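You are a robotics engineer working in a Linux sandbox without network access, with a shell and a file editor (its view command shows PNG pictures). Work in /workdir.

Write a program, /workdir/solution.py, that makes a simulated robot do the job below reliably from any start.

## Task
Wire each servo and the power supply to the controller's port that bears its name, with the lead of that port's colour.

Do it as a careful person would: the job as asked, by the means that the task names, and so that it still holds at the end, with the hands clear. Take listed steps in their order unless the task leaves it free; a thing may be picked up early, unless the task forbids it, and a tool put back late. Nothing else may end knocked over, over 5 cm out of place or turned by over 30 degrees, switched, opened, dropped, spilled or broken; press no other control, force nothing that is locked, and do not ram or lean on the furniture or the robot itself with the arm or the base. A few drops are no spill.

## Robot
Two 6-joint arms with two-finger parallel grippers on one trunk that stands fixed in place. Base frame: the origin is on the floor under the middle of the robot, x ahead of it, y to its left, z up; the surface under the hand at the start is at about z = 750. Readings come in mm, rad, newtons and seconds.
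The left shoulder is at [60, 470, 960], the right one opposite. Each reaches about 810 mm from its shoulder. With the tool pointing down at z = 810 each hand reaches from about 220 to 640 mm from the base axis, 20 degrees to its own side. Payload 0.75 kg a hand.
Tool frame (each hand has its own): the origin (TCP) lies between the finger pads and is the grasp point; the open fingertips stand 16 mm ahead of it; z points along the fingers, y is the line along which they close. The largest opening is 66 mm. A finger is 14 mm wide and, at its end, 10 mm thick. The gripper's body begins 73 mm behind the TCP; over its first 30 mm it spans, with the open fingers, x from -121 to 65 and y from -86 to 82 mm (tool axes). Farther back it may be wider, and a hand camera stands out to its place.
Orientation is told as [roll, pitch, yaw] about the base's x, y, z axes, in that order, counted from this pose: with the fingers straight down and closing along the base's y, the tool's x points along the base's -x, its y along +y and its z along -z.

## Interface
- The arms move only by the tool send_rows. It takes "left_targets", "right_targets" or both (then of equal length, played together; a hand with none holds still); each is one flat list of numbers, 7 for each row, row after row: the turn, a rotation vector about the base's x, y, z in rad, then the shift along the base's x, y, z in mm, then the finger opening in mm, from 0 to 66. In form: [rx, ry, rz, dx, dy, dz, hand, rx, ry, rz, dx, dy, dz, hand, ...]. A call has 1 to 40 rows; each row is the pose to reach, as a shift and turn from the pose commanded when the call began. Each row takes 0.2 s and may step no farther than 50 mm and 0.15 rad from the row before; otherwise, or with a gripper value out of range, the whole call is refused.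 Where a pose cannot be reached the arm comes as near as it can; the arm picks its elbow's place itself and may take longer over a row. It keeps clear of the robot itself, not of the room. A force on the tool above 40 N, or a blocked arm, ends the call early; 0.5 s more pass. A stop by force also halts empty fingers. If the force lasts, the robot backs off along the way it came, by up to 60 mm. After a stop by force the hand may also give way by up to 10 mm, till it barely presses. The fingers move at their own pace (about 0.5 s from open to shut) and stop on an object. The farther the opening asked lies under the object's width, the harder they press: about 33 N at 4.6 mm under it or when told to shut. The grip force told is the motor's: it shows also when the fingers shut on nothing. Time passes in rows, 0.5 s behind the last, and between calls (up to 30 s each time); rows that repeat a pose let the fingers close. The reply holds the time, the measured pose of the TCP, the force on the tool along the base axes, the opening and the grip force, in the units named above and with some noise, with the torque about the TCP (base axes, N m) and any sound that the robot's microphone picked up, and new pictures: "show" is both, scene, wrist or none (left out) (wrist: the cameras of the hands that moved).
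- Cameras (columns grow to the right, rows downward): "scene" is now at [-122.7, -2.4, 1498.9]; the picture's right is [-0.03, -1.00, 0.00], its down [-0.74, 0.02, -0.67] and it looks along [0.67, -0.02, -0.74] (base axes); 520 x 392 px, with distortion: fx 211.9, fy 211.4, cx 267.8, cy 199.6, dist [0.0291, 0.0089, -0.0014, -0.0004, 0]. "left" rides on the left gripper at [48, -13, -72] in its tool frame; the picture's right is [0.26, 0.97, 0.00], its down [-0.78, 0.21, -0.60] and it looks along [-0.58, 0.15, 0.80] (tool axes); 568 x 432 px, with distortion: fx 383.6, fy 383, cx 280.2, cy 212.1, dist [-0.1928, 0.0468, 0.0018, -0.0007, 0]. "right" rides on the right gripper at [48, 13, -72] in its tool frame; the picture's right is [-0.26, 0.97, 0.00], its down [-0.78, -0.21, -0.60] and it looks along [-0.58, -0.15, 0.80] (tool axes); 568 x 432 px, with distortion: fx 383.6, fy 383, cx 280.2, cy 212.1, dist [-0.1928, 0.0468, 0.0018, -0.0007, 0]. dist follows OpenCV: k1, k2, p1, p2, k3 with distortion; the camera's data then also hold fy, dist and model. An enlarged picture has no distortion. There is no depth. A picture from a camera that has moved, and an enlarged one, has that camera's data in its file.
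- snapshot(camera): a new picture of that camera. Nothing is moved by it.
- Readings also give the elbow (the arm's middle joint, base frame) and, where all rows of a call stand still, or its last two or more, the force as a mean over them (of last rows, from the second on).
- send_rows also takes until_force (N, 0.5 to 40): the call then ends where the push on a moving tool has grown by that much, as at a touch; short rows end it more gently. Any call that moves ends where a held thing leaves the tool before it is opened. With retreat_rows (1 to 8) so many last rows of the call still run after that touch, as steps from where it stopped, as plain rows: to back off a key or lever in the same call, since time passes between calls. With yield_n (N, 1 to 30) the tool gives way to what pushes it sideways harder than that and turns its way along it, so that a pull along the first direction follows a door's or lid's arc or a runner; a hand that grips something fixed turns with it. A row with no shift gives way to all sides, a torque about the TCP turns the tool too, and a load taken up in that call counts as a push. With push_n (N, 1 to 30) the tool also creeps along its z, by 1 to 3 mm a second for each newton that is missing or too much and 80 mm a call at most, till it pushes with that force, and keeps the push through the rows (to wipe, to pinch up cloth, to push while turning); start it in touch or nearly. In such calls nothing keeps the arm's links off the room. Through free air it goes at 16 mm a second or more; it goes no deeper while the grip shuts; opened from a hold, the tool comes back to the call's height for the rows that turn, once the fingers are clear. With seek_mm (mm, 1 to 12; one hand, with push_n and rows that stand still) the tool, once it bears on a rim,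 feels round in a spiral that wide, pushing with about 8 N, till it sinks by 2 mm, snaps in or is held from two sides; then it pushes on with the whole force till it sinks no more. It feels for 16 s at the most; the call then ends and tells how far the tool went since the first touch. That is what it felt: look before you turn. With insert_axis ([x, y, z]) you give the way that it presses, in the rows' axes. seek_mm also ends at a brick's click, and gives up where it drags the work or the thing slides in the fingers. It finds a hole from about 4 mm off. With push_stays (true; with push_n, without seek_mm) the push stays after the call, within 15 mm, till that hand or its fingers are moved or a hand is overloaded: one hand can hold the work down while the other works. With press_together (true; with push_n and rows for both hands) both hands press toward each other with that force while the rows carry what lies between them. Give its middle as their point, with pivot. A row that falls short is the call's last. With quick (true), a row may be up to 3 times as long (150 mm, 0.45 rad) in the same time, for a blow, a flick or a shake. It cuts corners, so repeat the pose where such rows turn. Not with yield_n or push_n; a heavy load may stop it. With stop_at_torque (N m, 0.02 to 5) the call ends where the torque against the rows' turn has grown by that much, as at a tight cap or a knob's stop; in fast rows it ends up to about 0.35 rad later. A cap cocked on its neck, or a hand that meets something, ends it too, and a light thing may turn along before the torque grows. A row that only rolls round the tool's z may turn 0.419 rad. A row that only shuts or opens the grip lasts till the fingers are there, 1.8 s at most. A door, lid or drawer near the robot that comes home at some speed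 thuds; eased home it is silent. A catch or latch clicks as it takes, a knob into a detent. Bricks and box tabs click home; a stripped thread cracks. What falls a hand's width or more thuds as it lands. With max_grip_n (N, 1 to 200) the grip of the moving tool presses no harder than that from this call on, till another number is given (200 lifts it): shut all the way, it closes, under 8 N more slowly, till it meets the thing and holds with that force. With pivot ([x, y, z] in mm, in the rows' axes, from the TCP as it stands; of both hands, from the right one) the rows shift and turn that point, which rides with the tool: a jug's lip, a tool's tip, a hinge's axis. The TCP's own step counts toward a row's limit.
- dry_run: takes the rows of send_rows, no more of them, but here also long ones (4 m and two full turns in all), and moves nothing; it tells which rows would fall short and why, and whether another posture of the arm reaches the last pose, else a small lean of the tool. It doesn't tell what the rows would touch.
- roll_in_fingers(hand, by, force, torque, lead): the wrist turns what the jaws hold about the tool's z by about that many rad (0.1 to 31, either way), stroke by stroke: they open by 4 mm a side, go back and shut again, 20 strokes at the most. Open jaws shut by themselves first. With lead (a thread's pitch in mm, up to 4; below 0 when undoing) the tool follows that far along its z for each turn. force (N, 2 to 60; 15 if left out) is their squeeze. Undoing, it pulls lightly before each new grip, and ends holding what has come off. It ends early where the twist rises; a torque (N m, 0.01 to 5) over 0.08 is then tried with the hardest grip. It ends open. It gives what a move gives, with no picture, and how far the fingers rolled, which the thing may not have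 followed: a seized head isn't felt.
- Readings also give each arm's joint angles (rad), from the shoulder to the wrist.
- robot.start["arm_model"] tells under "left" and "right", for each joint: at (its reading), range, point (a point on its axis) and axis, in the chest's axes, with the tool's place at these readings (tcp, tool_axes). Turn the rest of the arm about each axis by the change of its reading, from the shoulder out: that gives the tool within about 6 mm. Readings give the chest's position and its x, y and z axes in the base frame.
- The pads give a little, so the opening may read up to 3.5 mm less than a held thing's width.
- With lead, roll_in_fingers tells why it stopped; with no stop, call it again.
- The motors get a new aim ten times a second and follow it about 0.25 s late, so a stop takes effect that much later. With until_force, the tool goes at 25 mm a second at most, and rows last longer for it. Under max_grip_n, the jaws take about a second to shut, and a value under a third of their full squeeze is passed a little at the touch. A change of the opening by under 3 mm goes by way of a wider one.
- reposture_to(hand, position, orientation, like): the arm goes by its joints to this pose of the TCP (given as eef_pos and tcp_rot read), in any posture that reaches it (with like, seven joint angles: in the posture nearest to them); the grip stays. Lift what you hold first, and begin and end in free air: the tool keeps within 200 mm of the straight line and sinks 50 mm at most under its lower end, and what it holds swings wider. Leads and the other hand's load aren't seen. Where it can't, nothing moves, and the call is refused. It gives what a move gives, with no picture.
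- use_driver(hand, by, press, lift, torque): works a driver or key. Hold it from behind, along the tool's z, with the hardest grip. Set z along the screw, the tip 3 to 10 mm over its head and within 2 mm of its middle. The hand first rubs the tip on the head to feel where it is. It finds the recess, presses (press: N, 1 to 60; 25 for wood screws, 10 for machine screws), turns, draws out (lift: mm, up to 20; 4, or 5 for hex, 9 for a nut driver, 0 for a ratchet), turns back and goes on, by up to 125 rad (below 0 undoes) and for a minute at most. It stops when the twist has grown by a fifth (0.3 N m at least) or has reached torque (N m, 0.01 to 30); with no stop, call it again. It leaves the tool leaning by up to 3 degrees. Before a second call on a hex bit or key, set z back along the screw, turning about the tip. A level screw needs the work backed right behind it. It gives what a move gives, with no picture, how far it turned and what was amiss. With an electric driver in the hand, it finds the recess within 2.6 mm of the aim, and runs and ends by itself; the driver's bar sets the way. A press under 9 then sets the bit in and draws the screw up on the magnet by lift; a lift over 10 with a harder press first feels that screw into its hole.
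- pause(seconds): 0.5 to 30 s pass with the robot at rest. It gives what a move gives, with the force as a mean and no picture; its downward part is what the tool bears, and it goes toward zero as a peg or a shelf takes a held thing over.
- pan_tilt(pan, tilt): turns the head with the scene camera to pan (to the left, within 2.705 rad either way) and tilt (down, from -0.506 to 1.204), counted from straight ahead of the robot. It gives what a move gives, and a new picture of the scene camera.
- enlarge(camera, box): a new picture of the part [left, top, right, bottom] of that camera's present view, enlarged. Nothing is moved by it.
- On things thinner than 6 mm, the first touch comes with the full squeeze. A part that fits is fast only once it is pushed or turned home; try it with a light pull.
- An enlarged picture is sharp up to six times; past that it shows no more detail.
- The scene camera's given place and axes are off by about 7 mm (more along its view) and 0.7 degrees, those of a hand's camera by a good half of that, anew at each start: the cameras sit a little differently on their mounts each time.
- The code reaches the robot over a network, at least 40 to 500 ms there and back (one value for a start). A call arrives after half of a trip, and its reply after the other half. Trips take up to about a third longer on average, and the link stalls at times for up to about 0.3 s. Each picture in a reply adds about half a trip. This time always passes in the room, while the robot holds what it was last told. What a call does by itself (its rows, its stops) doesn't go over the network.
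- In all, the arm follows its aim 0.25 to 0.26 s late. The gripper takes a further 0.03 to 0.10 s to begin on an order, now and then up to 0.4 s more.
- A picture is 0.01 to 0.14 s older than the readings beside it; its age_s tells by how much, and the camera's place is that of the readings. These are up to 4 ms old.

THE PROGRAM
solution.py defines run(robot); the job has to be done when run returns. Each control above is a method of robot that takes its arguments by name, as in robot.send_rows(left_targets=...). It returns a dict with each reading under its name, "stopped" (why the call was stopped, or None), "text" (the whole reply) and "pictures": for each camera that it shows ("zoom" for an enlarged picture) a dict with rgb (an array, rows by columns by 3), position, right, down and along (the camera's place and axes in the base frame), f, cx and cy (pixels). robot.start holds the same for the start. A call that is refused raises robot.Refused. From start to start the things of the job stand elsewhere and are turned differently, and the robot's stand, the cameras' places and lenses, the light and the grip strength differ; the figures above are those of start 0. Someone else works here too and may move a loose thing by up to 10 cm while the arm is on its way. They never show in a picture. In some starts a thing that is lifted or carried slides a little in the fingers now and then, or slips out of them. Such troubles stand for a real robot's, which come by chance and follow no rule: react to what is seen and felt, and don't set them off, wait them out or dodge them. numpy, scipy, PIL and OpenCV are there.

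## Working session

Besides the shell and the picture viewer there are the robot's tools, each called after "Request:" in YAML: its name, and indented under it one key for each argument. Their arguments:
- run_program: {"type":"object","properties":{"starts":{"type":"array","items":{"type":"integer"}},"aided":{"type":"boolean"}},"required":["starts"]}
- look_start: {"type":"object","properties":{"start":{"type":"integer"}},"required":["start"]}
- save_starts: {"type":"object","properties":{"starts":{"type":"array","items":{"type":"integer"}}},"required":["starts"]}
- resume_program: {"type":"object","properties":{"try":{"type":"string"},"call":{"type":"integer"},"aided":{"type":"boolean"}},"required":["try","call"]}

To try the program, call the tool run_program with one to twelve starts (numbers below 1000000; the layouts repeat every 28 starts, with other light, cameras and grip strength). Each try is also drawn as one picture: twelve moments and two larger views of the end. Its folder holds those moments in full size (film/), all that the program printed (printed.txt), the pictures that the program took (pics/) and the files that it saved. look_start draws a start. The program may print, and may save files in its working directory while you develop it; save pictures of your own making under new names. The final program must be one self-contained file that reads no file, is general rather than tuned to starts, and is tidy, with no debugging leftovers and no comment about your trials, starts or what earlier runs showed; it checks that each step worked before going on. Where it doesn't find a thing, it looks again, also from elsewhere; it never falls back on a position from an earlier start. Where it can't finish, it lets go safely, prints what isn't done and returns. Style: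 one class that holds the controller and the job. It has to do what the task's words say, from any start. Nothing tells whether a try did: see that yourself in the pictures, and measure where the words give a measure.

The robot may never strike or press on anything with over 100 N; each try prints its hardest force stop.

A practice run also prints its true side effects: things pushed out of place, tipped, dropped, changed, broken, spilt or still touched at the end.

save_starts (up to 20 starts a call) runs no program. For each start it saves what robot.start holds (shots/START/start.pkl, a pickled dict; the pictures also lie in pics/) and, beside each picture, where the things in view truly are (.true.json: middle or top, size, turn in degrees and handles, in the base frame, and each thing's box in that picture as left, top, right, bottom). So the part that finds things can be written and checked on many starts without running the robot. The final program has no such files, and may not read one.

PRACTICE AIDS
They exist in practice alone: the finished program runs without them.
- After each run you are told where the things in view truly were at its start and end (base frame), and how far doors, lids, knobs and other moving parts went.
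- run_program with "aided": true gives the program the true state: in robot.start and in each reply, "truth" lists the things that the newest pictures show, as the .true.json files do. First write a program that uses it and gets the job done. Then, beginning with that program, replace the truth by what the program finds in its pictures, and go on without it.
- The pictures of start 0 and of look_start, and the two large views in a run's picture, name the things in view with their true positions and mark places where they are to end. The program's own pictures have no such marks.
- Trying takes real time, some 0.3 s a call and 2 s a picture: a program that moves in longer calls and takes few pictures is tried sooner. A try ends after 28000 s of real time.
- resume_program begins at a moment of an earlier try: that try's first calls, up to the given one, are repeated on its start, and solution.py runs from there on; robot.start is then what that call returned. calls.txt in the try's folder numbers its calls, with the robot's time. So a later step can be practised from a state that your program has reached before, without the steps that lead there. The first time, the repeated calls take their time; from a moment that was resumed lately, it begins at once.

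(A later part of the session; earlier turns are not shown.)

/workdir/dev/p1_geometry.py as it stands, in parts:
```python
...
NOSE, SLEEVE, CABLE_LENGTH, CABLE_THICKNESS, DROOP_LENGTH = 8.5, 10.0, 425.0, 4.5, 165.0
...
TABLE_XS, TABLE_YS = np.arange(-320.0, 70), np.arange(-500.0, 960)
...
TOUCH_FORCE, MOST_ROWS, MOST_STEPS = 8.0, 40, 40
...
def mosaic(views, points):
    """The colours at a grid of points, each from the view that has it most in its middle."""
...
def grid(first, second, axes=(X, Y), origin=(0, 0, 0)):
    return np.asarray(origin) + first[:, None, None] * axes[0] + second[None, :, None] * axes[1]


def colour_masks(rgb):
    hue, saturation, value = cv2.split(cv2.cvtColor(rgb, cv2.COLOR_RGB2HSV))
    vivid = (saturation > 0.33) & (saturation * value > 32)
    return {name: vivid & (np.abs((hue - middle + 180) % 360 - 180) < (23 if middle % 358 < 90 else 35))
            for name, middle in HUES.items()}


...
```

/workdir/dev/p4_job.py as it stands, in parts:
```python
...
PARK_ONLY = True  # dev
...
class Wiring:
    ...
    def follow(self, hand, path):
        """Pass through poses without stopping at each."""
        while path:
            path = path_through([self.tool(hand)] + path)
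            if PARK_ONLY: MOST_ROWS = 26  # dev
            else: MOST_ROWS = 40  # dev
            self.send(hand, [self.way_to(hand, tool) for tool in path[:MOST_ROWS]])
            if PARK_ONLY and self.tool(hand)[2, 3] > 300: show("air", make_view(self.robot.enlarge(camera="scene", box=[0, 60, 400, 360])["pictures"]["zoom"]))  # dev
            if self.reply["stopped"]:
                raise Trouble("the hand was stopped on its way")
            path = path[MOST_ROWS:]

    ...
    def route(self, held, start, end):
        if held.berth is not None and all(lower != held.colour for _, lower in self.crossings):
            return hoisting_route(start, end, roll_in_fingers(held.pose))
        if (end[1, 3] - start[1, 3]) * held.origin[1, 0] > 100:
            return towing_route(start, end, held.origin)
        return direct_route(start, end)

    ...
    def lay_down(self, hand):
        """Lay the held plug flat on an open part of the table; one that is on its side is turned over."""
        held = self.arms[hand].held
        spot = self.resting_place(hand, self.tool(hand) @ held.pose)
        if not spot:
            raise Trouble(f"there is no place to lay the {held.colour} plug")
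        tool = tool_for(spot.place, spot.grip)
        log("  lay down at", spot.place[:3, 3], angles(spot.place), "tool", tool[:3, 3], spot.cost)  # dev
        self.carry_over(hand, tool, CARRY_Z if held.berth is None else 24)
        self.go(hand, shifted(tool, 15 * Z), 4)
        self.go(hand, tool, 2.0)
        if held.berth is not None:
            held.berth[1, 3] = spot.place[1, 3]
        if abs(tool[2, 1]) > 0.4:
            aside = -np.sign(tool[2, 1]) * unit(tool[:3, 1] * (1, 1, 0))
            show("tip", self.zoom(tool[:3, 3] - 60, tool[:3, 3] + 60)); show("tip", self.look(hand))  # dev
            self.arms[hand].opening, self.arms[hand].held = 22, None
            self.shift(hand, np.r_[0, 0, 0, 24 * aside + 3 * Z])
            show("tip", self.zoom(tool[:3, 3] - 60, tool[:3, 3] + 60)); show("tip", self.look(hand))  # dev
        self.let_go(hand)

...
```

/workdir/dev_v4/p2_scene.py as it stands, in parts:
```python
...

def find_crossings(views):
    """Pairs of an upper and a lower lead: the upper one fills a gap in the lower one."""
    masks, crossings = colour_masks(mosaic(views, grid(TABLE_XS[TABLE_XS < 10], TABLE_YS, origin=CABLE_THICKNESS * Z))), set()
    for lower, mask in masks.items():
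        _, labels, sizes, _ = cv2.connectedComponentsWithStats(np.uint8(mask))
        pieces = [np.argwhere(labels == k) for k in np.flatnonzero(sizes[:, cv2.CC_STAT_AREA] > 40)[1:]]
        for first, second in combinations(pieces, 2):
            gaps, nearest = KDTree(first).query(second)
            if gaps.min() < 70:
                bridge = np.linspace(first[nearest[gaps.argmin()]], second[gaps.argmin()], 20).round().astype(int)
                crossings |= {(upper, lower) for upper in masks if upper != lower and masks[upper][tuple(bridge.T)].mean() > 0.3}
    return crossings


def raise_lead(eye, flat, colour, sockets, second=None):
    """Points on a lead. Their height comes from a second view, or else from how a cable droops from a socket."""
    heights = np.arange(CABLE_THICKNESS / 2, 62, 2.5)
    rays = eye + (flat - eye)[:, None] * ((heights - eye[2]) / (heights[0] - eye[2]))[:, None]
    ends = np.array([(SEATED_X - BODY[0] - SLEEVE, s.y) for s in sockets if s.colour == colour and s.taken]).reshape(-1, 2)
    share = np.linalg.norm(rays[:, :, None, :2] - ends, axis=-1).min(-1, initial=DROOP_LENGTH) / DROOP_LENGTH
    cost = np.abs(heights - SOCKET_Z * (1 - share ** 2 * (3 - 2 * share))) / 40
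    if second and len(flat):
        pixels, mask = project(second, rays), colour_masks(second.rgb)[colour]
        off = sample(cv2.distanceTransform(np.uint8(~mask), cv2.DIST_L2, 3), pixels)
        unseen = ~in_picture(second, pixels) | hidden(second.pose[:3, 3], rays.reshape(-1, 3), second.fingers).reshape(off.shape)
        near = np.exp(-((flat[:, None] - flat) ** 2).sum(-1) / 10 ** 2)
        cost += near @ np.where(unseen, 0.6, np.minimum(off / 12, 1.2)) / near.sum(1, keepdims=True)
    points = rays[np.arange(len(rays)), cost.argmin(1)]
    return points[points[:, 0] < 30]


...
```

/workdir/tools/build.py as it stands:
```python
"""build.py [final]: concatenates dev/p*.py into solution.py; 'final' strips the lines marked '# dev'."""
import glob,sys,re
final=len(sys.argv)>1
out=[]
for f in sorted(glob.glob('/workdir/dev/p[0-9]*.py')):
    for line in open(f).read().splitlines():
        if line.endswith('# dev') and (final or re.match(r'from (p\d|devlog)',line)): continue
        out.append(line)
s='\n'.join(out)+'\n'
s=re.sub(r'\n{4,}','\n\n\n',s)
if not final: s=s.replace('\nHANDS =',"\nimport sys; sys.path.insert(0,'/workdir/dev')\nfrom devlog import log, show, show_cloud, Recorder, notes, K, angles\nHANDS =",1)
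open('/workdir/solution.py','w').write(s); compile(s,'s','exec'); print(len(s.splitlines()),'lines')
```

View /workdir/view/m1.png

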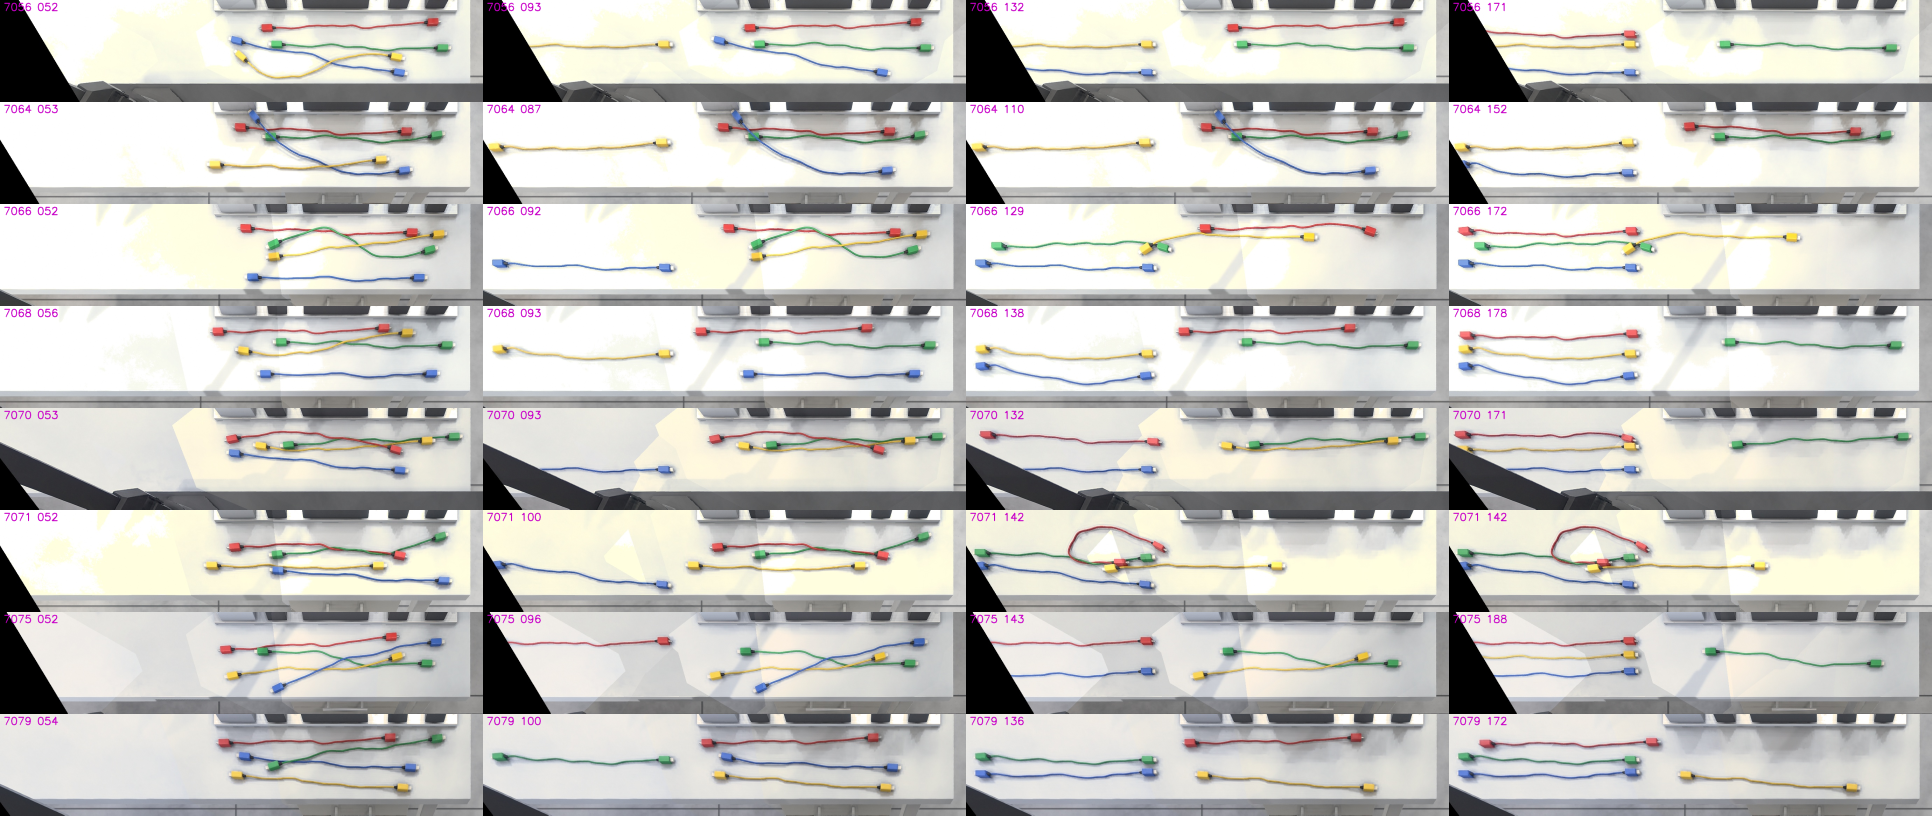

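View /workdir/view/m.png

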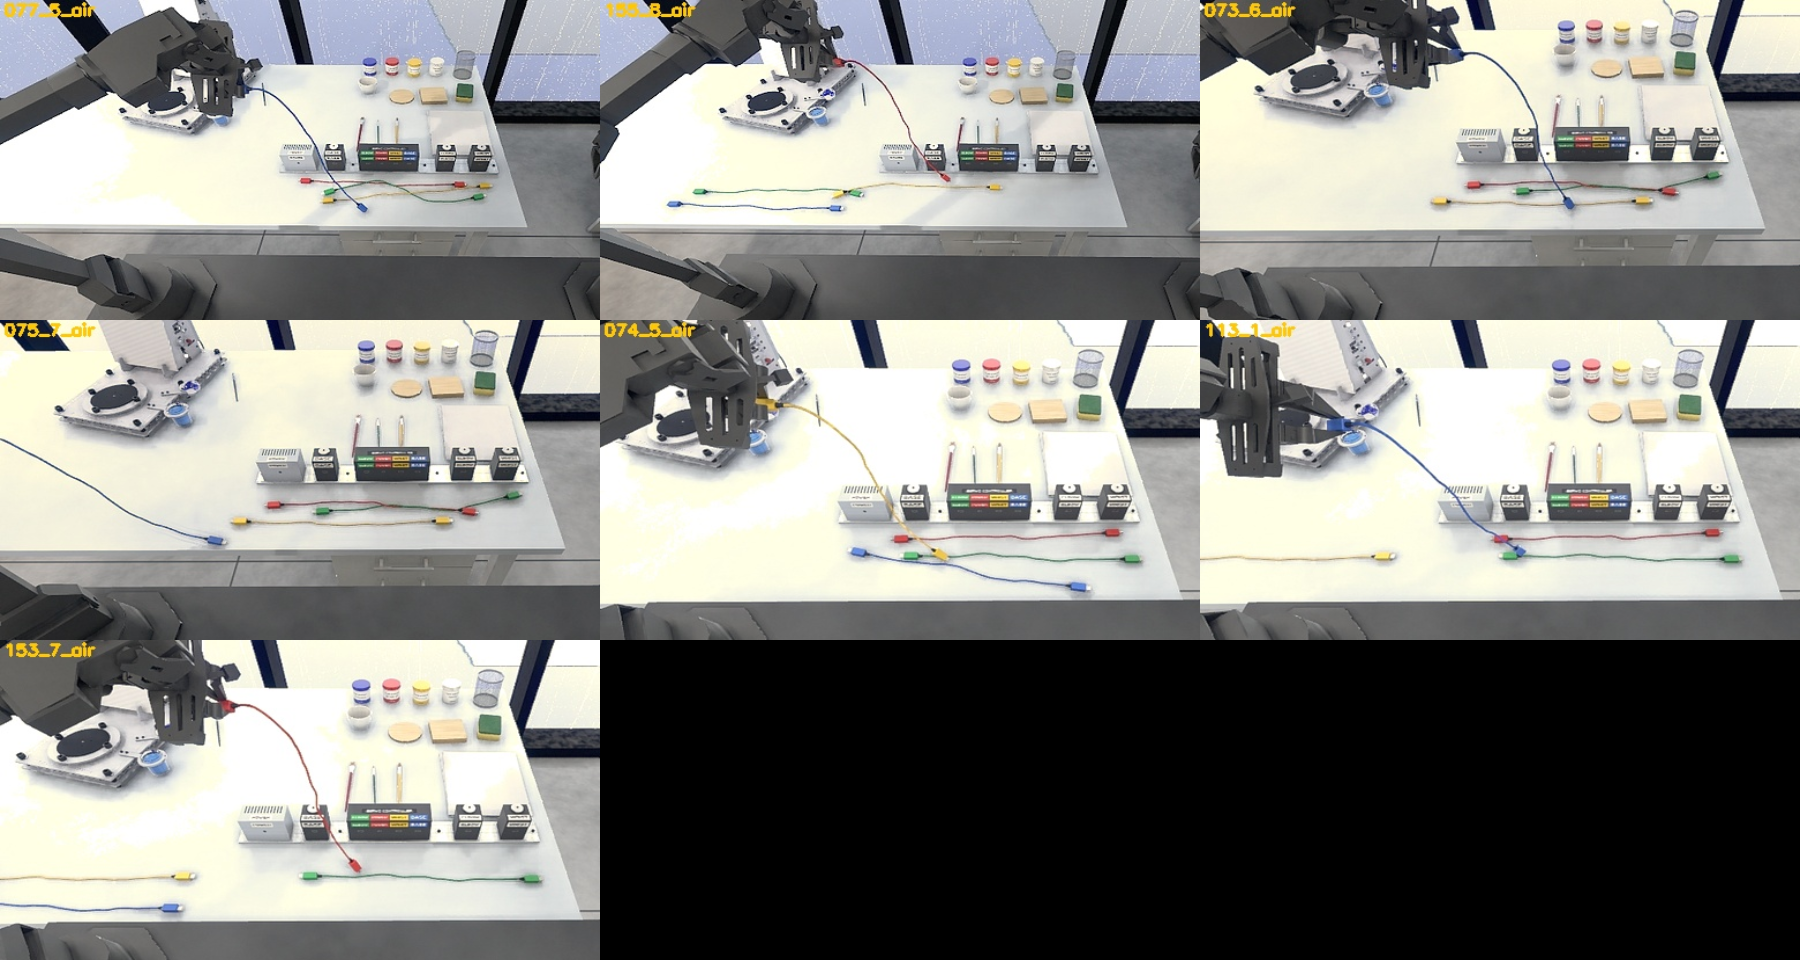

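```bash
cd /workdir; python3 - <<'E'
p='dev/p4_job.py'; s=open(p).read()
s=s.replace("""        if held.berth is not None and all(lower != held.colour for _, lower in self.crossings):
            return hoisting_route""","""        if held.berth is not None:
            return hoisting_route""")
s=s.replace("if PARK_ONLY: MOST_ROWS = 26","if PARK_ONLY: MOST_ROWS = 18")
open(p,'w').write(s)
E
python3 tools/build.py; cat tools/order28.py | head -30; ls shots | wc -l
```

```text
1577 lines
"""Offline: draws the predicted order on some layouts, from true plug poses."""
from common import *
import devlog; devlog.log=lambda *a:None
from p4_job import *
def mk(y,c,port,pale=False): return Record(y=y,colour=c,port=port,round=c=='red',pale=pale,taken=False,short=None)
for n in [int(a) for a in sys.argv[1:]] or range(28):
    st=pickle.load(open(f'/workdir/shots/{n}/start.pkl','rb'))
    T=json.load(open(f'/workdir/shots/{n}/pics/000_scene.true.json'))['things']
    r,_=find_controller([make_view(st['pictures']['scene'])]); fx=min((423.6,473.6,523.6),key=lambda x:abs(x-r[0,3])); fy=min((-90,-40,10,60,110),key=lambda y:abs(y-r[1,3]))
    S=[mk(63,'green',1),mk(21,'red',1),mk(-21,'yellow',1),mk(-63,'blue',1),mk(275.6,'red',0,True),mk(165.6,'blue',0),mk(-175.2,'green',0),mk(-279.6,'yellow',0)]
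    L=[Record(colour=t['name'].split()[0],pose=pose(turn(np.radians(t['yaw']+90)*Z),np.array(t['centre'])-(fx,fy,749.5))) for t in T if t['name'].endswith(' plug')]
    leads={}
    for c in HUES:
        P=sorted([p for p in L if p.colour==c],key=lambda p:p.pose[1,3]); SS=sorted([s for s in S if s.colour==c],key=lambda s:s.y)
        for p,s in zip(P,SS): p.socket=s
        leads[c]=cable_path(P[0].pose,P[1].pose)[0]
    out=[];t0=time.time()
    while L:
        o=outlook(L,S,leads); p=L.pop(int(np.argmin(o))); p.socket.taken=True
        if not out: out.append('%.1f (%.1fs)'%(min(o),time.time()-t0))
        m=[q for q in L if q.colour==p.colour]
        if m: m[0].pose=towed(m[0].pose,p.socket)
        leads[p.colour]=cable_path(*([q.pose for q in m]+[socket_pose(s) for s in S if s.taken and s.colour==p.colour]))[0]
        out.append(p.colour[0]+('P' if p.socket.port else 'D')+'(%d,%d)'%tuple(p.pose[:2,3]))
    print(n,*out)
36
```

Request:
run_program:
  starts: [7094,7122,7150,7099,7127,7155]

```text
start 7094: the program ran to its end; ended at 358 s after 177 calls; force stops 0; side effects: none; picture: runs/025_start7094/film.png
truly, at the start (base frame, mm): green lead middle [441.0, -33.0, 754.0]; green plug middle [435.0, 185.0, 756.0], turned 25.0 degrees; green plug middle [418.0, -255.0, 756.0], turned -166.0 degrees; red lead middle [475.0, 29.0, 753.0]; red plug middle [480.0, 264.0, 756.0], turned -1.0 degrees; red plug middle [469.0, -206.0, 756.0], turned 179.0 degrees; yellow lead middle [434.0, -48.0, 754.0]; yellow plug middle [400.0, 184.0, 756.0], turned 7.0 degrees; yellow plug middle [463.0, -280.0, 756.0], turned -175.0 degrees; blue lead middle [341.0, 9.0, 753.0]; blue plug middle [341.0, 244.0, 756.0], turned 0.0 degrees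; blue plug middle [340.0, -225.0, 756.0], turned 180.0 degrees
truly, at the end (base frame, mm): green lead middle [417.0, 652.0, 753.0]; green plug middle [425.0, 886.0, 757.0], turned 0.0 degrees; green plug middle [416.0, 418.0, 756.0], turned 180.0 degrees; red lead middle [468.0, 682.0, 753.0]; red plug middle [465.0, 917.0, 756.0], turned 0.0 degrees; red plug middle [473.0, 447.0, 756.0], turned -180.0 degrees; yellow lead middle [411.0, -48.0, 753.0]; yellow plug middle [400.0, 184.0, 756.0], turned 7.0 degrees; yellow plug middle [455.0, -273.0, 756.0], turned -155.0 degrees; blue lead middle [371.0, 681.0, 753.0]; blue plug middle [373.0, 916.0, 757.0], turned 0.0 degrees; blue plug middle [372.0, 447.0, 756.0], turned 180.0 degrees
truly, parts that move: top drawer cabinet drawer slides from 0 (shut) to 455 (open) mm: 0 at the start, 0 to 0 on the way, 0 at the end; black turntable turns from 0 (shut) to 360 (open) degrees: -0 at the start, -0 to -0 on the way, -0 at the end
Not done: the blue lead at its port, the yellow lead at its port, the red lead at its port, the green lead at its port, the yellow lead at its device, the blue lead at its device, the red lead at its device, the green lead at its device
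steps 3 failed 0 short: [None, None, None, None, None, None, None, None]

start 7122: the program ran to its end; ended at 347 s after 173 calls; force stops 0; side effects: none; picture: runs/025_start7122/film.png
truly, at the start (base frame, mm): green lead middle [441.0, -33.0, 754.0]; green plug middle [435.0, 185.0, 756.0], turned 25.0 degrees; green plug middle [418.0, -255.0, 756.0], turned -166.0 degrees; red lead middle [475.0, 29.0, 753.0]; red plug middle [480.0, 264.0, 756.0], turned -1.0 degrees; red plug middle [469.0, -206.0, 756.0], turned 179.0 degrees; yellow lead middle [434.0, -48.0, 754.0]; yellow plug middle [400.0, 184.0, 756.0], turned 7.0 degrees; yellow plug middle [463.0, -280.0, 756.0], turned -175.0 degrees; blue lead middle [341.0, 9.0, 753.0]; blue plug middle [341.0, 244.0, 756.0], turned 0.0 degrees; blue plug middle [340.0, -225.0, 756.0], turned 180.0 degrees
truly, at the end (base frame, mm): green lead middle [419.0, 651.0, 753.0]; green plug middle [427.0, 885.0, 757.0], turned 0.0 degrees; green plug middle [415.0, 417.0, 756.0], turned 179.0 degrees; red lead middle [462.0, 682.0, 753.0]; red plug middle [466.0, 916.0, 757.0], turned 0.0 degrees; red plug middle [462.0, 447.0, 756.0], turned 179.0 degrees; yellow lead middle [413.0, -47.0, 753.0]; yellow plug middle [399.0, 185.0, 756.0], turned 8.0 degrees; yellow plug middle [454.0, -272.0, 756.0], turned -156.0 degrees; blue lead middle [375.0, 681.0, 753.0]; blue plug middle [375.0, 916.0, 757.0], turned 0.0 degrees; blue plug middle [378.0, 447.0, 756.0], turned 180.0 degrees
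truly, parts that move: top drawer cabinet drawer slides from 0 (shut) to 455 (open) mm: 0 at the start, 0 to 0 on the way, 0 at the end; black turntable turns from 0 (shut) to 360 (open) degrees: -0 at the start, -0 to -0 on the way, -0 at the end
Not done: the blue lead at its port, the yellow lead at its port, the red lead at its port, the green lead at its port, the blue lead at its device, the yellow lead at its device, the red lead at its device, the green lead at its device
steps 3 failed 0 short: [None, None, None, None, None, None, None, None]

start 7150: the program ran to its end; ended at 364 s after 178 calls; force stops 0; side effects: none; picture: runs/025_start7150/film.png
truly, at the start (base frame, mm): green lead middle [441.0, -33.0, 754.0]; green plug middle [435.0, 185.0, 756.0], turned 25.0 degrees; green plug middle [418.0, -255.0, 756.0], turned -166.0 degrees; red lead middle [475.0, 29.0, 753.0]; red plug middle [480.0, 263.0, 756.0], turned -1.0 degrees; red plug middle [469.0, -206.0, 756.0], turned 179.0 degrees; yellow lead middle [434.0, -48.0, 754.0]; yellow plug middle [400.0, 184.0, 756.0], turned 7.0 degrees; yellow plug middle [463.0, -281.0, 756.0], turned -175.0 degrees; blue lead middle [341.0, 9.0, 753.0]; blue plug middle [341.0, 244.0, 756.0], turned 0.0 degrees; blue plug middle [340.0, -225.0, 756.0], turned 180.0 degrees
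truly, at the end (base frame, mm): green lead middle [427.0, 663.0, 753.0]; green plug middle [427.0, 897.0, 757.0], turned 1.0 degrees; green plug middle [427.0, 429.0, 756.0], turned 180.0 degrees; red lead middle [459.0, 633.0, 753.0]; red plug middle [469.0, 867.0, 757.0], turned 1.0 degrees; red plug middle [455.0, 398.0, 756.0], turned 179.0 degrees; yellow lead middle [428.0, -47.0, 753.0]; yellow plug middle [400.0, 184.0, 756.0], turned 14.0 degrees; yellow plug middle [458.0, -278.0, 756.0], turned -165.0 degrees; blue lead middle [370.0, 680.0, 753.0]; blue plug middle [368.0, 446.0, 756.0], turned 179.0 degrees
truly, parts that move: top drawer cabinet drawer slides from 0 (shut) to 455 (open) mm: 0 at the start, 0 to 0 on the way, 0 at the end; black turntable turns from 0 (shut) to 360 (open) degrees: -0 at the start, -0 to -0 on the way, -0 at the end
Not done: the blue lead at its port, the yellow lead at its port, the red lead at its port, the green lead at its port, the blue lead at its device, the green lead at its device, the yellow lead at its device, the red lead at its device
steps 3 failed 0 short: [None, None, None, None, None, None, None, None]

start 7099: the program ran to its end; ended at 304 s after 144 calls; force stops 0; side effects: none; picture: runs/025_start7099/film.png
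truly, at the start (base frame, mm): green lead middle [438.0, -57.0, 754.0]; green plug middle [423.0, 175.0, 756.0], turned 6.0 degrees; green plug middle [473.0, -285.0, 756.0], turned -164.0 degrees; red lead middle [445.0, 61.0, 754.0]; red plug middle [443.0, 295.0, 756.0], turned 5.0 degrees; red plug middle [420.0, -171.0, 757.0], turned 168.0 degrees; yellow lead middle [391.0, 124.0, 753.0]; yellow plug middle [391.0, 359.0, 756.0], turned 0.0 degrees; yellow plug middle [391.0, -110.0, 756.0], turned 180.0 degrees; blue lead middle [363.0, -61.0, 753.0]; blue plug middle [377.0, 173.0, 756.0], turned -4.0 degrees; blue plug middle [349.0, -295.0, 756.0], turned 176.0 degrees
truly, at the end (base frame, mm): green lead middle [440.0, 689.0, 755.0]; green plug middle [426.0, 914.0, 760.0], turned 21.0 degrees; green plug middle [416.0, 460.0, 756.0], turned 175.0 degrees; red lead middle [484.0, 566.0, 755.0]; red plug middle [460.0, 366.0, 756.0], turned 160.0 degrees; red plug middle [414.0, 577.0, 760.0], turned 165.0 degrees; yellow lead middle [386.0, 127.0, 753.0]; yellow plug middle [391.0, 362.0, 756.0], turned -1.0 degrees; yellow plug middle [390.0, -107.0, 756.0], turned -178.0 degrees; blue lead middle [363.0, 683.0, 753.0]; blue plug middle [360.0, 449.0, 756.0], turned -180.0 degrees
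truly, parts that move: top drawer cabinet drawer slides from 0 (shut) to 455 (open) mm: 0 at the start, 0 to 0 on the way, 0 at the end; black turntable turns from 0 (shut) to 360 (open) degrees: -0 at the start, -0 to -0 on the way, -0 at the end
Not done: the blue lead at its port, the yellow lead at its port, the red lead at its port, the green lead at its port, the blue lead at its device, the yellow lead at its device, the red lead at its device, the green lead at its device
steps 2 failed 0 short: [None, None, None, None, None, None, None, None]

start 7127: the program ran to its end; ended at 301 s after 139 calls; force stops 0; side effects: none; picture: runs/025_start7127/film.png
truly, at the start (base frame, mm): green lead middle [438.0, -57.0, 754.0]; green plug middle [423.0, 175.0, 756.0], turned 6.0 degrees; green plug middle [473.0, -285.0, 756.0], turned -164.0 degrees; red lead middle [445.0, 61.0, 754.0]; red plug middle [443.0, 295.0, 756.0], turned 5.0 degrees; red plug middle [420.0, -171.0, 757.0], turned 168.0 degrees; yellow lead middle [391.0, 124.0, 753.0]; yellow plug middle [391.0, 359.0, 756.0], turned 0.0 degrees; yellow plug middle [391.0, -110.0, 756.0], turned 180.0 degrees; blue lead middle [363.0, -61.0, 753.0]; blue plug middle [377.0, 173.0, 756.0], turned -4.0 degrees; blue plug middle [349.0, -295.0, 756.0], turned 176.0 degrees
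truly, at the end (base frame, mm): green lead middle [466.0, 716.0, 755.0]; green plug middle [422.0, 917.0, 759.0], turned 33.0 degrees; green plug middle [419.0, 503.0, 756.0], turned 176.0 degrees; red lead middle [507.0, 582.0, 755.0]; red plug middle [453.0, 383.0, 756.0], turned 154.0 degrees; red plug middle [427.0, 624.0, 760.0], turned 141.0 degrees; yellow lead middle [388.0, 127.0, 753.0]; yellow plug middle [391.0, 361.0, 756.0], turned 0.0 degrees; yellow plug middle [391.0, -108.0, 756.0], turned -180.0 degrees; blue lead middle [361.0, 683.0, 753.0]; blue plug middle [376.0, 916.0, 758.0], turned 2.0 degrees; blue plug middle [360.0, 449.0, 756.0], turned -179.0 degrees
truly, parts that move: top drawer cabinet drawer slides from 0 (shut) to 455 (open) mm: 0 at the start, 0 to 0 on the way, 0 at the end; black turntable turns from 0 (shut) to 360 (open) degrees: -0 at the start, -0 to -0 on the way, -0 at the end
Not done: the blue lead at its port, the yellow lead at its port, the red lead at its port, the green lead at its port, the blue lead at its device, the yellow lead at its device, the red lead at its device, the green lead at its device
steps 2 failed 0 short: [None, None, None, None, None, None, None, None]

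start 7155: the program ran to its end; ended at 305 s after 139 calls; force stops 0; side effects: none; picture: runs/025_start7155/film.png
truly, at the start (base frame, mm): green lead middle [438.0, -57.0, 754.0]; green plug middle [423.0, 175.0, 756.0], turned 6.0 degrees; green plug middle [473.0, -285.0, 756.0], turned -164.0 degrees; red lead middle [445.0, 61.0, 754.0]; red plug middle [443.0, 295.0, 756.0], turned 5.0 degrees; red plug middle [420.0, -171.0, 757.0], turned 168.0 degrees; yellow lead middle [391.0, 124.0, 753.0]; yellow plug middle [391.0, 359.0, 756.0], turned 0.0 degrees; yellow plug middle [391.0, -110.0, 756.0], turned 180.0 degrees; blue lead middle [363.0, -61.0, 753.0]; blue plug middle [377.0, 173.0, 756.0], turned -4.0 degrees; blue plug middle [349.0, -295.0, 756.0], turned 176.0 degrees
truly, at the end (base frame, mm): green lead middle [461.0, 699.0, 755.0]; green plug middle [425.0, 914.0, 760.0], turned 31.0 degrees; green plug middle [413.0, 478.0, 756.0], turned 165.0 degrees; red lead middle [511.0, 562.0, 755.0]; red plug middle [475.0, 362.0, 756.0], turned 156.0 degrees; red plug middle [435.0, 585.0, 761.0], turned 158.0 degrees; yellow lead middle [384.0, 132.0, 753.0]; yellow plug middle [391.0, 367.0, 756.0], turned -4.0 degrees; yellow plug middle [390.0, -102.0, 756.0], turned -176.0 degrees; blue lead middle [371.0, 684.0, 753.0]; blue plug middle [378.0, 916.0, 758.0], turned 3.0 degrees; blue plug middle [381.0, 450.0, 756.0], turned -177.0 degrees
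truly, parts that move: top drawer cabinet drawer slides from 0 (shut) to 455 (open) mm: 0 at the start, 0 to 0 on the way, 0 at the end; black turntable turns from 0 (shut) to 360 (open) degrees: -0 at the start, -0 to -0 on the way, -0 at the end
Not done: the blue lead at its port, the yellow lead at its port, the red lead at its port, the green lead at its port, the blue lead at its device, the yellow lead at its device, the green lead at its device, the red lead at its device
steps 2 failed 0 short: [None, None, None, None, None, None, None, None]
```

```bash
cd /workdir/tools; python3 - <<'E'
import cv2, glob, numpy as np
rows=[]
for r in ('7099','7127','7155'):
    fs = sorted(glob.glob(f'../runs/025_start{r}/dbg/*air*'))
    last=sorted(glob.glob(f'../runs/025_start{r}/dbg/*survey*'))[-1]
    ims=[cv2.resize(cv2.imread(f)[:300],(560,300)) for f in fs[-2:]]+[cv2.resize(cv2.imread(last)[:300,:800],(800,300))]
    rows.append(np.hstack(ims))
cv2.imwrite('../view/m.png',np.vstack(rows))
E
grep -n "PLAN\|crossings\|route\|lay down\|DO\|TROUBLE\|NOTE" ../runs/025_start7099/out.txt | cut -c1-200; tail -14 ../runs/025_start7099/out.txt
```

```text
30:[52]   crossings {('green', 'red'), ('red', 'green')}
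31:[52] PLAN ['yellow', 'green', 'blue', 'red']
39:[60] DO move_plug left blue [-147.1  165.5    5.4] -> 165.2 (22, 0, 0, 1, False) 3.17 
46:[71]   lay down at [-145.   905.     8.5] [ 0.  0. 90.] tool [-144.9  900.6   20.1] 4.48
47:[71]   route [(-147, 132, 156), (-152, 27, 414), (-152, 67, 414)] [0.8 0.6 0.4 1.1 0.2]
65:[96]   crossings {('green', 'red'), ('red', 'green')}
75:[106] DO move_plug left green [-102.3  167.6    5.4] -> 63.0 (22, 0, 0, 1, False) 3.1 
82:[118]   lay down at [-95.  905.    8.5] [ 0.  0. 90.] tool [-94.8 901.2  19.2] 3.83
83:[118]   route [(-102, 136, 155), (-101, 71, 413), (-101, 111, 413)] [0.8 0.7 0.5 1.2 0.5]
101:[143]   crossings {('green', 'red'), ('red', 'green')}
[140]   plug red [-106.   572.     6.5] [   0.    0. -105.] 3.01 0.55
[140]   plug green [-107.   451.     6.4] [  0.2  -1.1 -96.5] 2.89 0.89
[140]   plug red [-63.4 356.    6.3] [   0.3   -0.  -110.1] 2.81 0.95
[140]   plug green [-94.1 910.3   6.5] [  0.    0.  -82.5] 2.12 0.0
[143]   plug yellow [-131.8  353.3    6.4] [ 0.1  0.7 89.2] 3.15 1.0
[143]   plug yellow [-132.9 -117.     6.5] [  0.   -0.6 -87.9] 3.12 1.0
[143]   plug blue [-162.9  439.2    6.5] [  0.   -0.2 -90.2] 3.02 0.88
[143]   plug red [-106.   572.     6.5] [   0.    0. -105.] 3.01 0.55
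[143]   plug green [-107.   450.9    6.4] [  0.1  -0.6 -95.6] 2.94 0.89
[143]   plug red [-63.4 356.    6.3] [   0.3   -0.  -110.1] 2.81 0.95
[143]   plug green [-94.1 910.3   6.5] [  0.    0.  -82.5] 2.12 0.0
[143]   crossings {('green', 'red'), ('red', 'green')}
[143]   plug hidden blue [-137.7  909.7    2.2] [ 0.   0.  89.8] 42
[144]    option connect yellow [-132.9 -117. ] right (13, 0, 0, -3, False) 0.39
```

View /workdir/view/m.png

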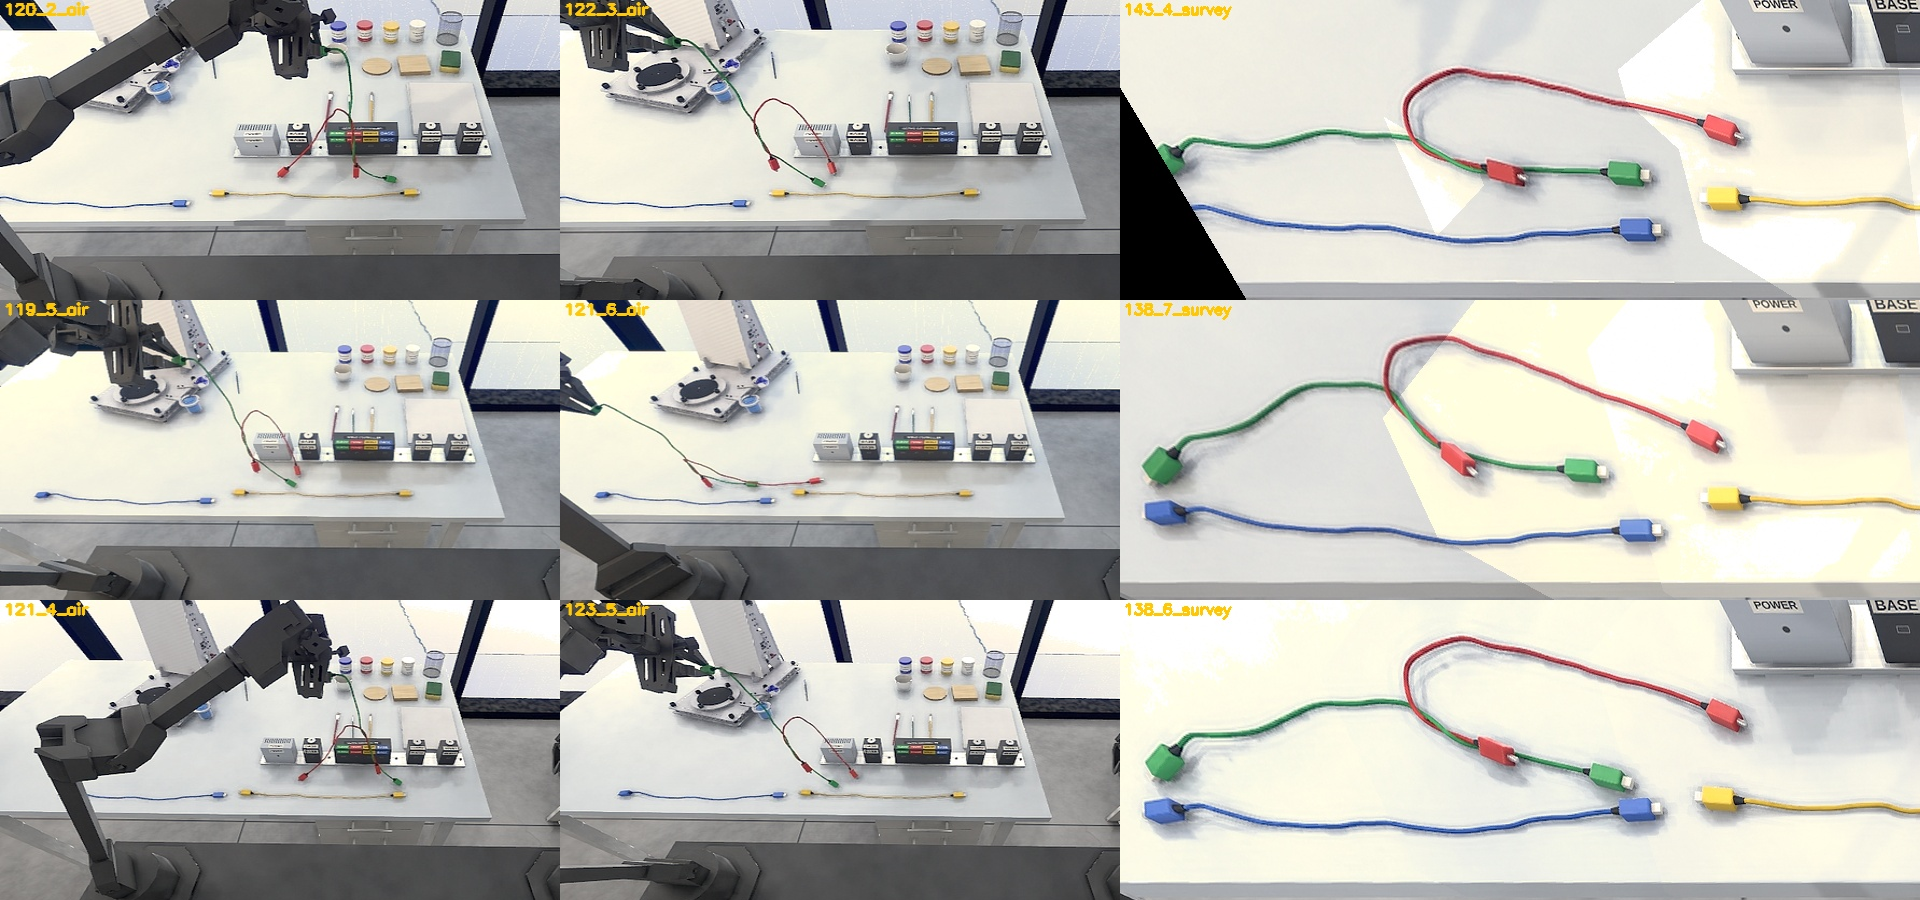

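```bash
cd /workdir; python3 - <<'E'
p='dev/p2_scene.py'; s=open(p).read()
old=s[s.index("def find_crossings"):s.index("def raise_lead")]
new='''def find_crossings(views):
    """Pairs of an upper and a lower lead, where they cross farthest left: the upper one fills a gap in the lower one."""
    masks, crossings = colour_masks(mosaic(views, grid(TABLE_XS[TABLE_XS < 10], TABLE_YS, origin=CABLE_THICKNESS * Z))), []
    for lower, mask in masks.items():
        _, labels, sizes, _ = cv2.connectedComponentsWithStats(np.uint8(mask))
        pieces = [np.argwhere(labels == k) for k in np.flatnonzero(sizes[:, cv2.CC_STAT_AREA] > 40)[1:]]
        for first, second in combinations(pieces, 2):
            gaps, nearest = KDTree(first).query(second)
            if gaps.min() < 70:
                bridge = np.linspace(first[nearest[gaps.argmin()]], second[gaps.argmin()], 20).round().astype(int)
                crossings += [(bridge[10, 1], upper, lower) for upper in masks
                              if upper != lower and masks[upper][tuple(bridge.T)].mean() > 0.3]
    return set({frozenset((upper, lower)): (upper, lower) for _, upper, lower in sorted(crossings)}.values())


'''
s=s.replace(old,new); open(p,'w').write(s)
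E
python3 tools/build.py
```

```text
1578 lines
```

Request:
run_program:
  starts: [7099,7127,7155]

```text
start 7099: the program ran to its end; ended at 482 s after 259 calls; force stops 0; side effects: rig red lead a on the floor; rig red lead b on the floor; picture: runs/026_start7099/film.png
truly, at the start (base frame, mm): green lead middle [438.0, -57.0, 754.0]; green plug middle [423.0, 175.0, 756.0], turned 6.0 degrees; green plug middle [473.0, -285.0, 756.0], turned -164.0 degrees; red lead middle [445.0, 61.0, 754.0]; red plug middle [443.0, 295.0, 756.0], turned 5.0 degrees; red plug middle [420.0, -171.0, 757.0], turned 168.0 degrees; yellow lead middle [391.0, 124.0, 753.0]; yellow plug middle [391.0, 359.0, 756.0], turned 0.0 degrees; yellow plug middle [391.0, -110.0, 756.0], turned 180.0 degrees; blue lead middle [363.0, -61.0, 753.0]; blue plug middle [377.0, 173.0, 756.0], turned -4.0 degrees; blue plug middle [349.0, -295.0, 756.0], turned 176.0 degrees
truly, at the end (base frame, mm): green lead middle [421.0, 685.0, 754.0]; green plug middle [396.0, 456.0, 756.0], turned -13.0 degrees; green plug middle [431.0, 913.0, 757.0], turned -175.0 degrees; yellow lead middle [383.0, 129.0, 753.0]; yellow plug middle [386.0, 363.0, 756.0], turned -7.0 degrees; yellow plug middle [391.0, -105.0, 756.0], turned -180.0 degrees; blue lead middle [363.0, 683.0, 753.0]; blue plug middle [324.0, 453.0, 756.0], turned 160.0 degrees
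truly, parts that move: top drawer cabinet drawer slides from 0 (shut) to 455 (open) mm: 0 at the start, 0 to 0 on the way, 0 at the end; black turntable turns from 0 (shut) to 360 (open) degrees: -0 at the start, -0 to -0 on the way, -0 at the end
there is no place to lay the green plug; looking again
there is no place to lay the green plug
Not done: the blue lead at its port, the yellow lead at its port, the red lead at its port, the green lead at its port, the yellow lead at its device, the blue lead at its device, the red lead at its device, the green lead at its device
steps 4 failed 1 short: [None, None, None, None, None, None, None, None]

start 7127: the program ran to its end; ended at 428 s after 208 calls; force stops 0; side effects: none; picture: runs/026_start7127/film.png
truly, at the start (base frame, mm): green lead middle [438.0, -57.0, 754.0]; green plug middle [423.0, 175.0, 756.0], turned 6.0 degrees; green plug middle [473.0, -285.0, 756.0], turned -164.0 degrees; red lead middle [445.0, 61.0, 754.0]; red plug middle [443.0, 295.0, 756.0], turned 5.0 degrees; red plug middle [420.0, -171.0, 757.0], turned 168.0 degrees; yellow lead middle [391.0, 124.0, 753.0]; yellow plug middle [391.0, 359.0, 756.0], turned 0.0 degrees; yellow plug middle [391.0, -110.0, 756.0], turned 180.0 degrees; blue lead middle [363.0, -61.0, 753.0]; blue plug middle [377.0, 173.0, 756.0], turned -4.0 degrees; blue plug middle [349.0, -295.0, 756.0], turned 176.0 degrees
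truly, at the end (base frame, mm): green lead middle [459.0, 483.0, 755.0]; green plug middle [453.0, 370.0, 758.0], turned -13.0 degrees; green plug middle [480.0, 354.0, 756.0], turned 21.0 degrees; red lead middle [456.0, 681.0, 753.0]; red plug middle [465.0, 915.0, 757.0], turned 1.0 degrees; red plug middle [422.0, 450.0, 757.0], turned 164.0 degrees; yellow lead middle [389.0, 125.0, 753.0]; yellow plug middle [391.0, 360.0, 756.0], turned 0.0 degrees; yellow plug middle [391.0, -109.0, 756.0], turned -180.0 degrees; blue lead middle [363.0, 684.0, 753.0]; blue plug middle [376.0, 916.0, 758.0], turned 3.0 degrees; blue plug middle [362.0, 450.0, 756.0], turned -179.0 degrees
truly, parts that move: top drawer cabinet drawer slides from 0 (shut) to 455 (open) mm: 0 at the start, 0 to 0 on the way, 0 at the end; black turntable turns from 0 (shut) to 360 (open) degrees: -0 at the start, -0 to -0 on the way, -0 at the end
the hand did not get where it was sent; looking again
Not done: the blue lead at its port, the yellow lead at its port, the red lead at its port, the green lead at its port, the blue lead at its device, the yellow lead at its device, the red lead at its device, the green lead at its device
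steps 4 failed 1 short: [None, None, None, None, None, None, None, None]

start 7155: the program ran to its end; ended at 534 s after 262 calls; force stops 0; side effects: none; picture: runs/026_start7155/film.png
truly, at the start (base frame, mm): green lead middle [438.0, -57.0, 754.0]; green plug middle [423.0, 175.0, 756.0], turned 6.0 degrees; green plug middle [473.0, -285.0, 756.0], turned -164.0 degrees; red lead middle [445.0, 61.0, 754.0]; red plug middle [443.0, 295.0, 756.0], turned 5.0 degrees; red plug middle [420.0, -171.0, 757.0], turned 168.0 degrees; yellow lead middle [391.0, 124.0, 753.0]; yellow plug middle [391.0, 359.0, 756.0], turned 0.0 degrees; yellow plug middle [391.0, -110.0, 756.0], turned 180.0 degrees; blue lead middle [363.0, -61.0, 753.0]; blue plug middle [377.0, 173.0, 756.0], turned -4.0 degrees; blue plug middle [349.0, -295.0, 756.0], turned 176.0 degrees
truly, at the end (base frame, mm): green lead middle [444.0, 473.0, 754.0]; green plug middle [434.0, 359.0, 758.0], turned -15.0 degrees; green plug middle [468.0, 352.0, 758.0], turned 36.0 degrees; red lead middle [453.0, 682.0, 753.0]; red plug middle [468.0, 915.0, 758.0], turned 4.0 degrees; red plug middle [404.0, 454.0, 756.0], turned 160.0 degrees; yellow lead middle [388.0, 133.0, 753.0]; yellow plug middle [391.0, 367.0, 756.0], turned -2.0 degrees; yellow plug middle [391.0, -102.0, 756.0], turned -179.0 degrees; blue lead middle [362.0, 684.0, 753.0]; blue plug middle [377.0, 916.0, 758.0], turned 2.0 degrees; blue plug middle [358.0, 450.0, 756.0], turned 179.0 degrees
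truly, parts that move: top drawer cabinet drawer slides from 0 (shut) to 455 (open) mm: 0 at the start, 0 to 0 on the way, 0 at the end; black turntable turns from 0 (shut) to 360 (open) degrees: -0 at the start, -0 to -0 on the way, -0 at the end
the hand did not get where it was sent; looking again
the fingers did not shut on the green cable alone; looking again
Not done: the blue lead at its port, the yellow lead at its port, the red lead at its port, the green lead at its port, the red lead at its device, the blue lead at its device, the yellow lead at its device, the green lead at its device
steps 5 failed 2 short: [None, None, None, None, None, None, None, None]
```

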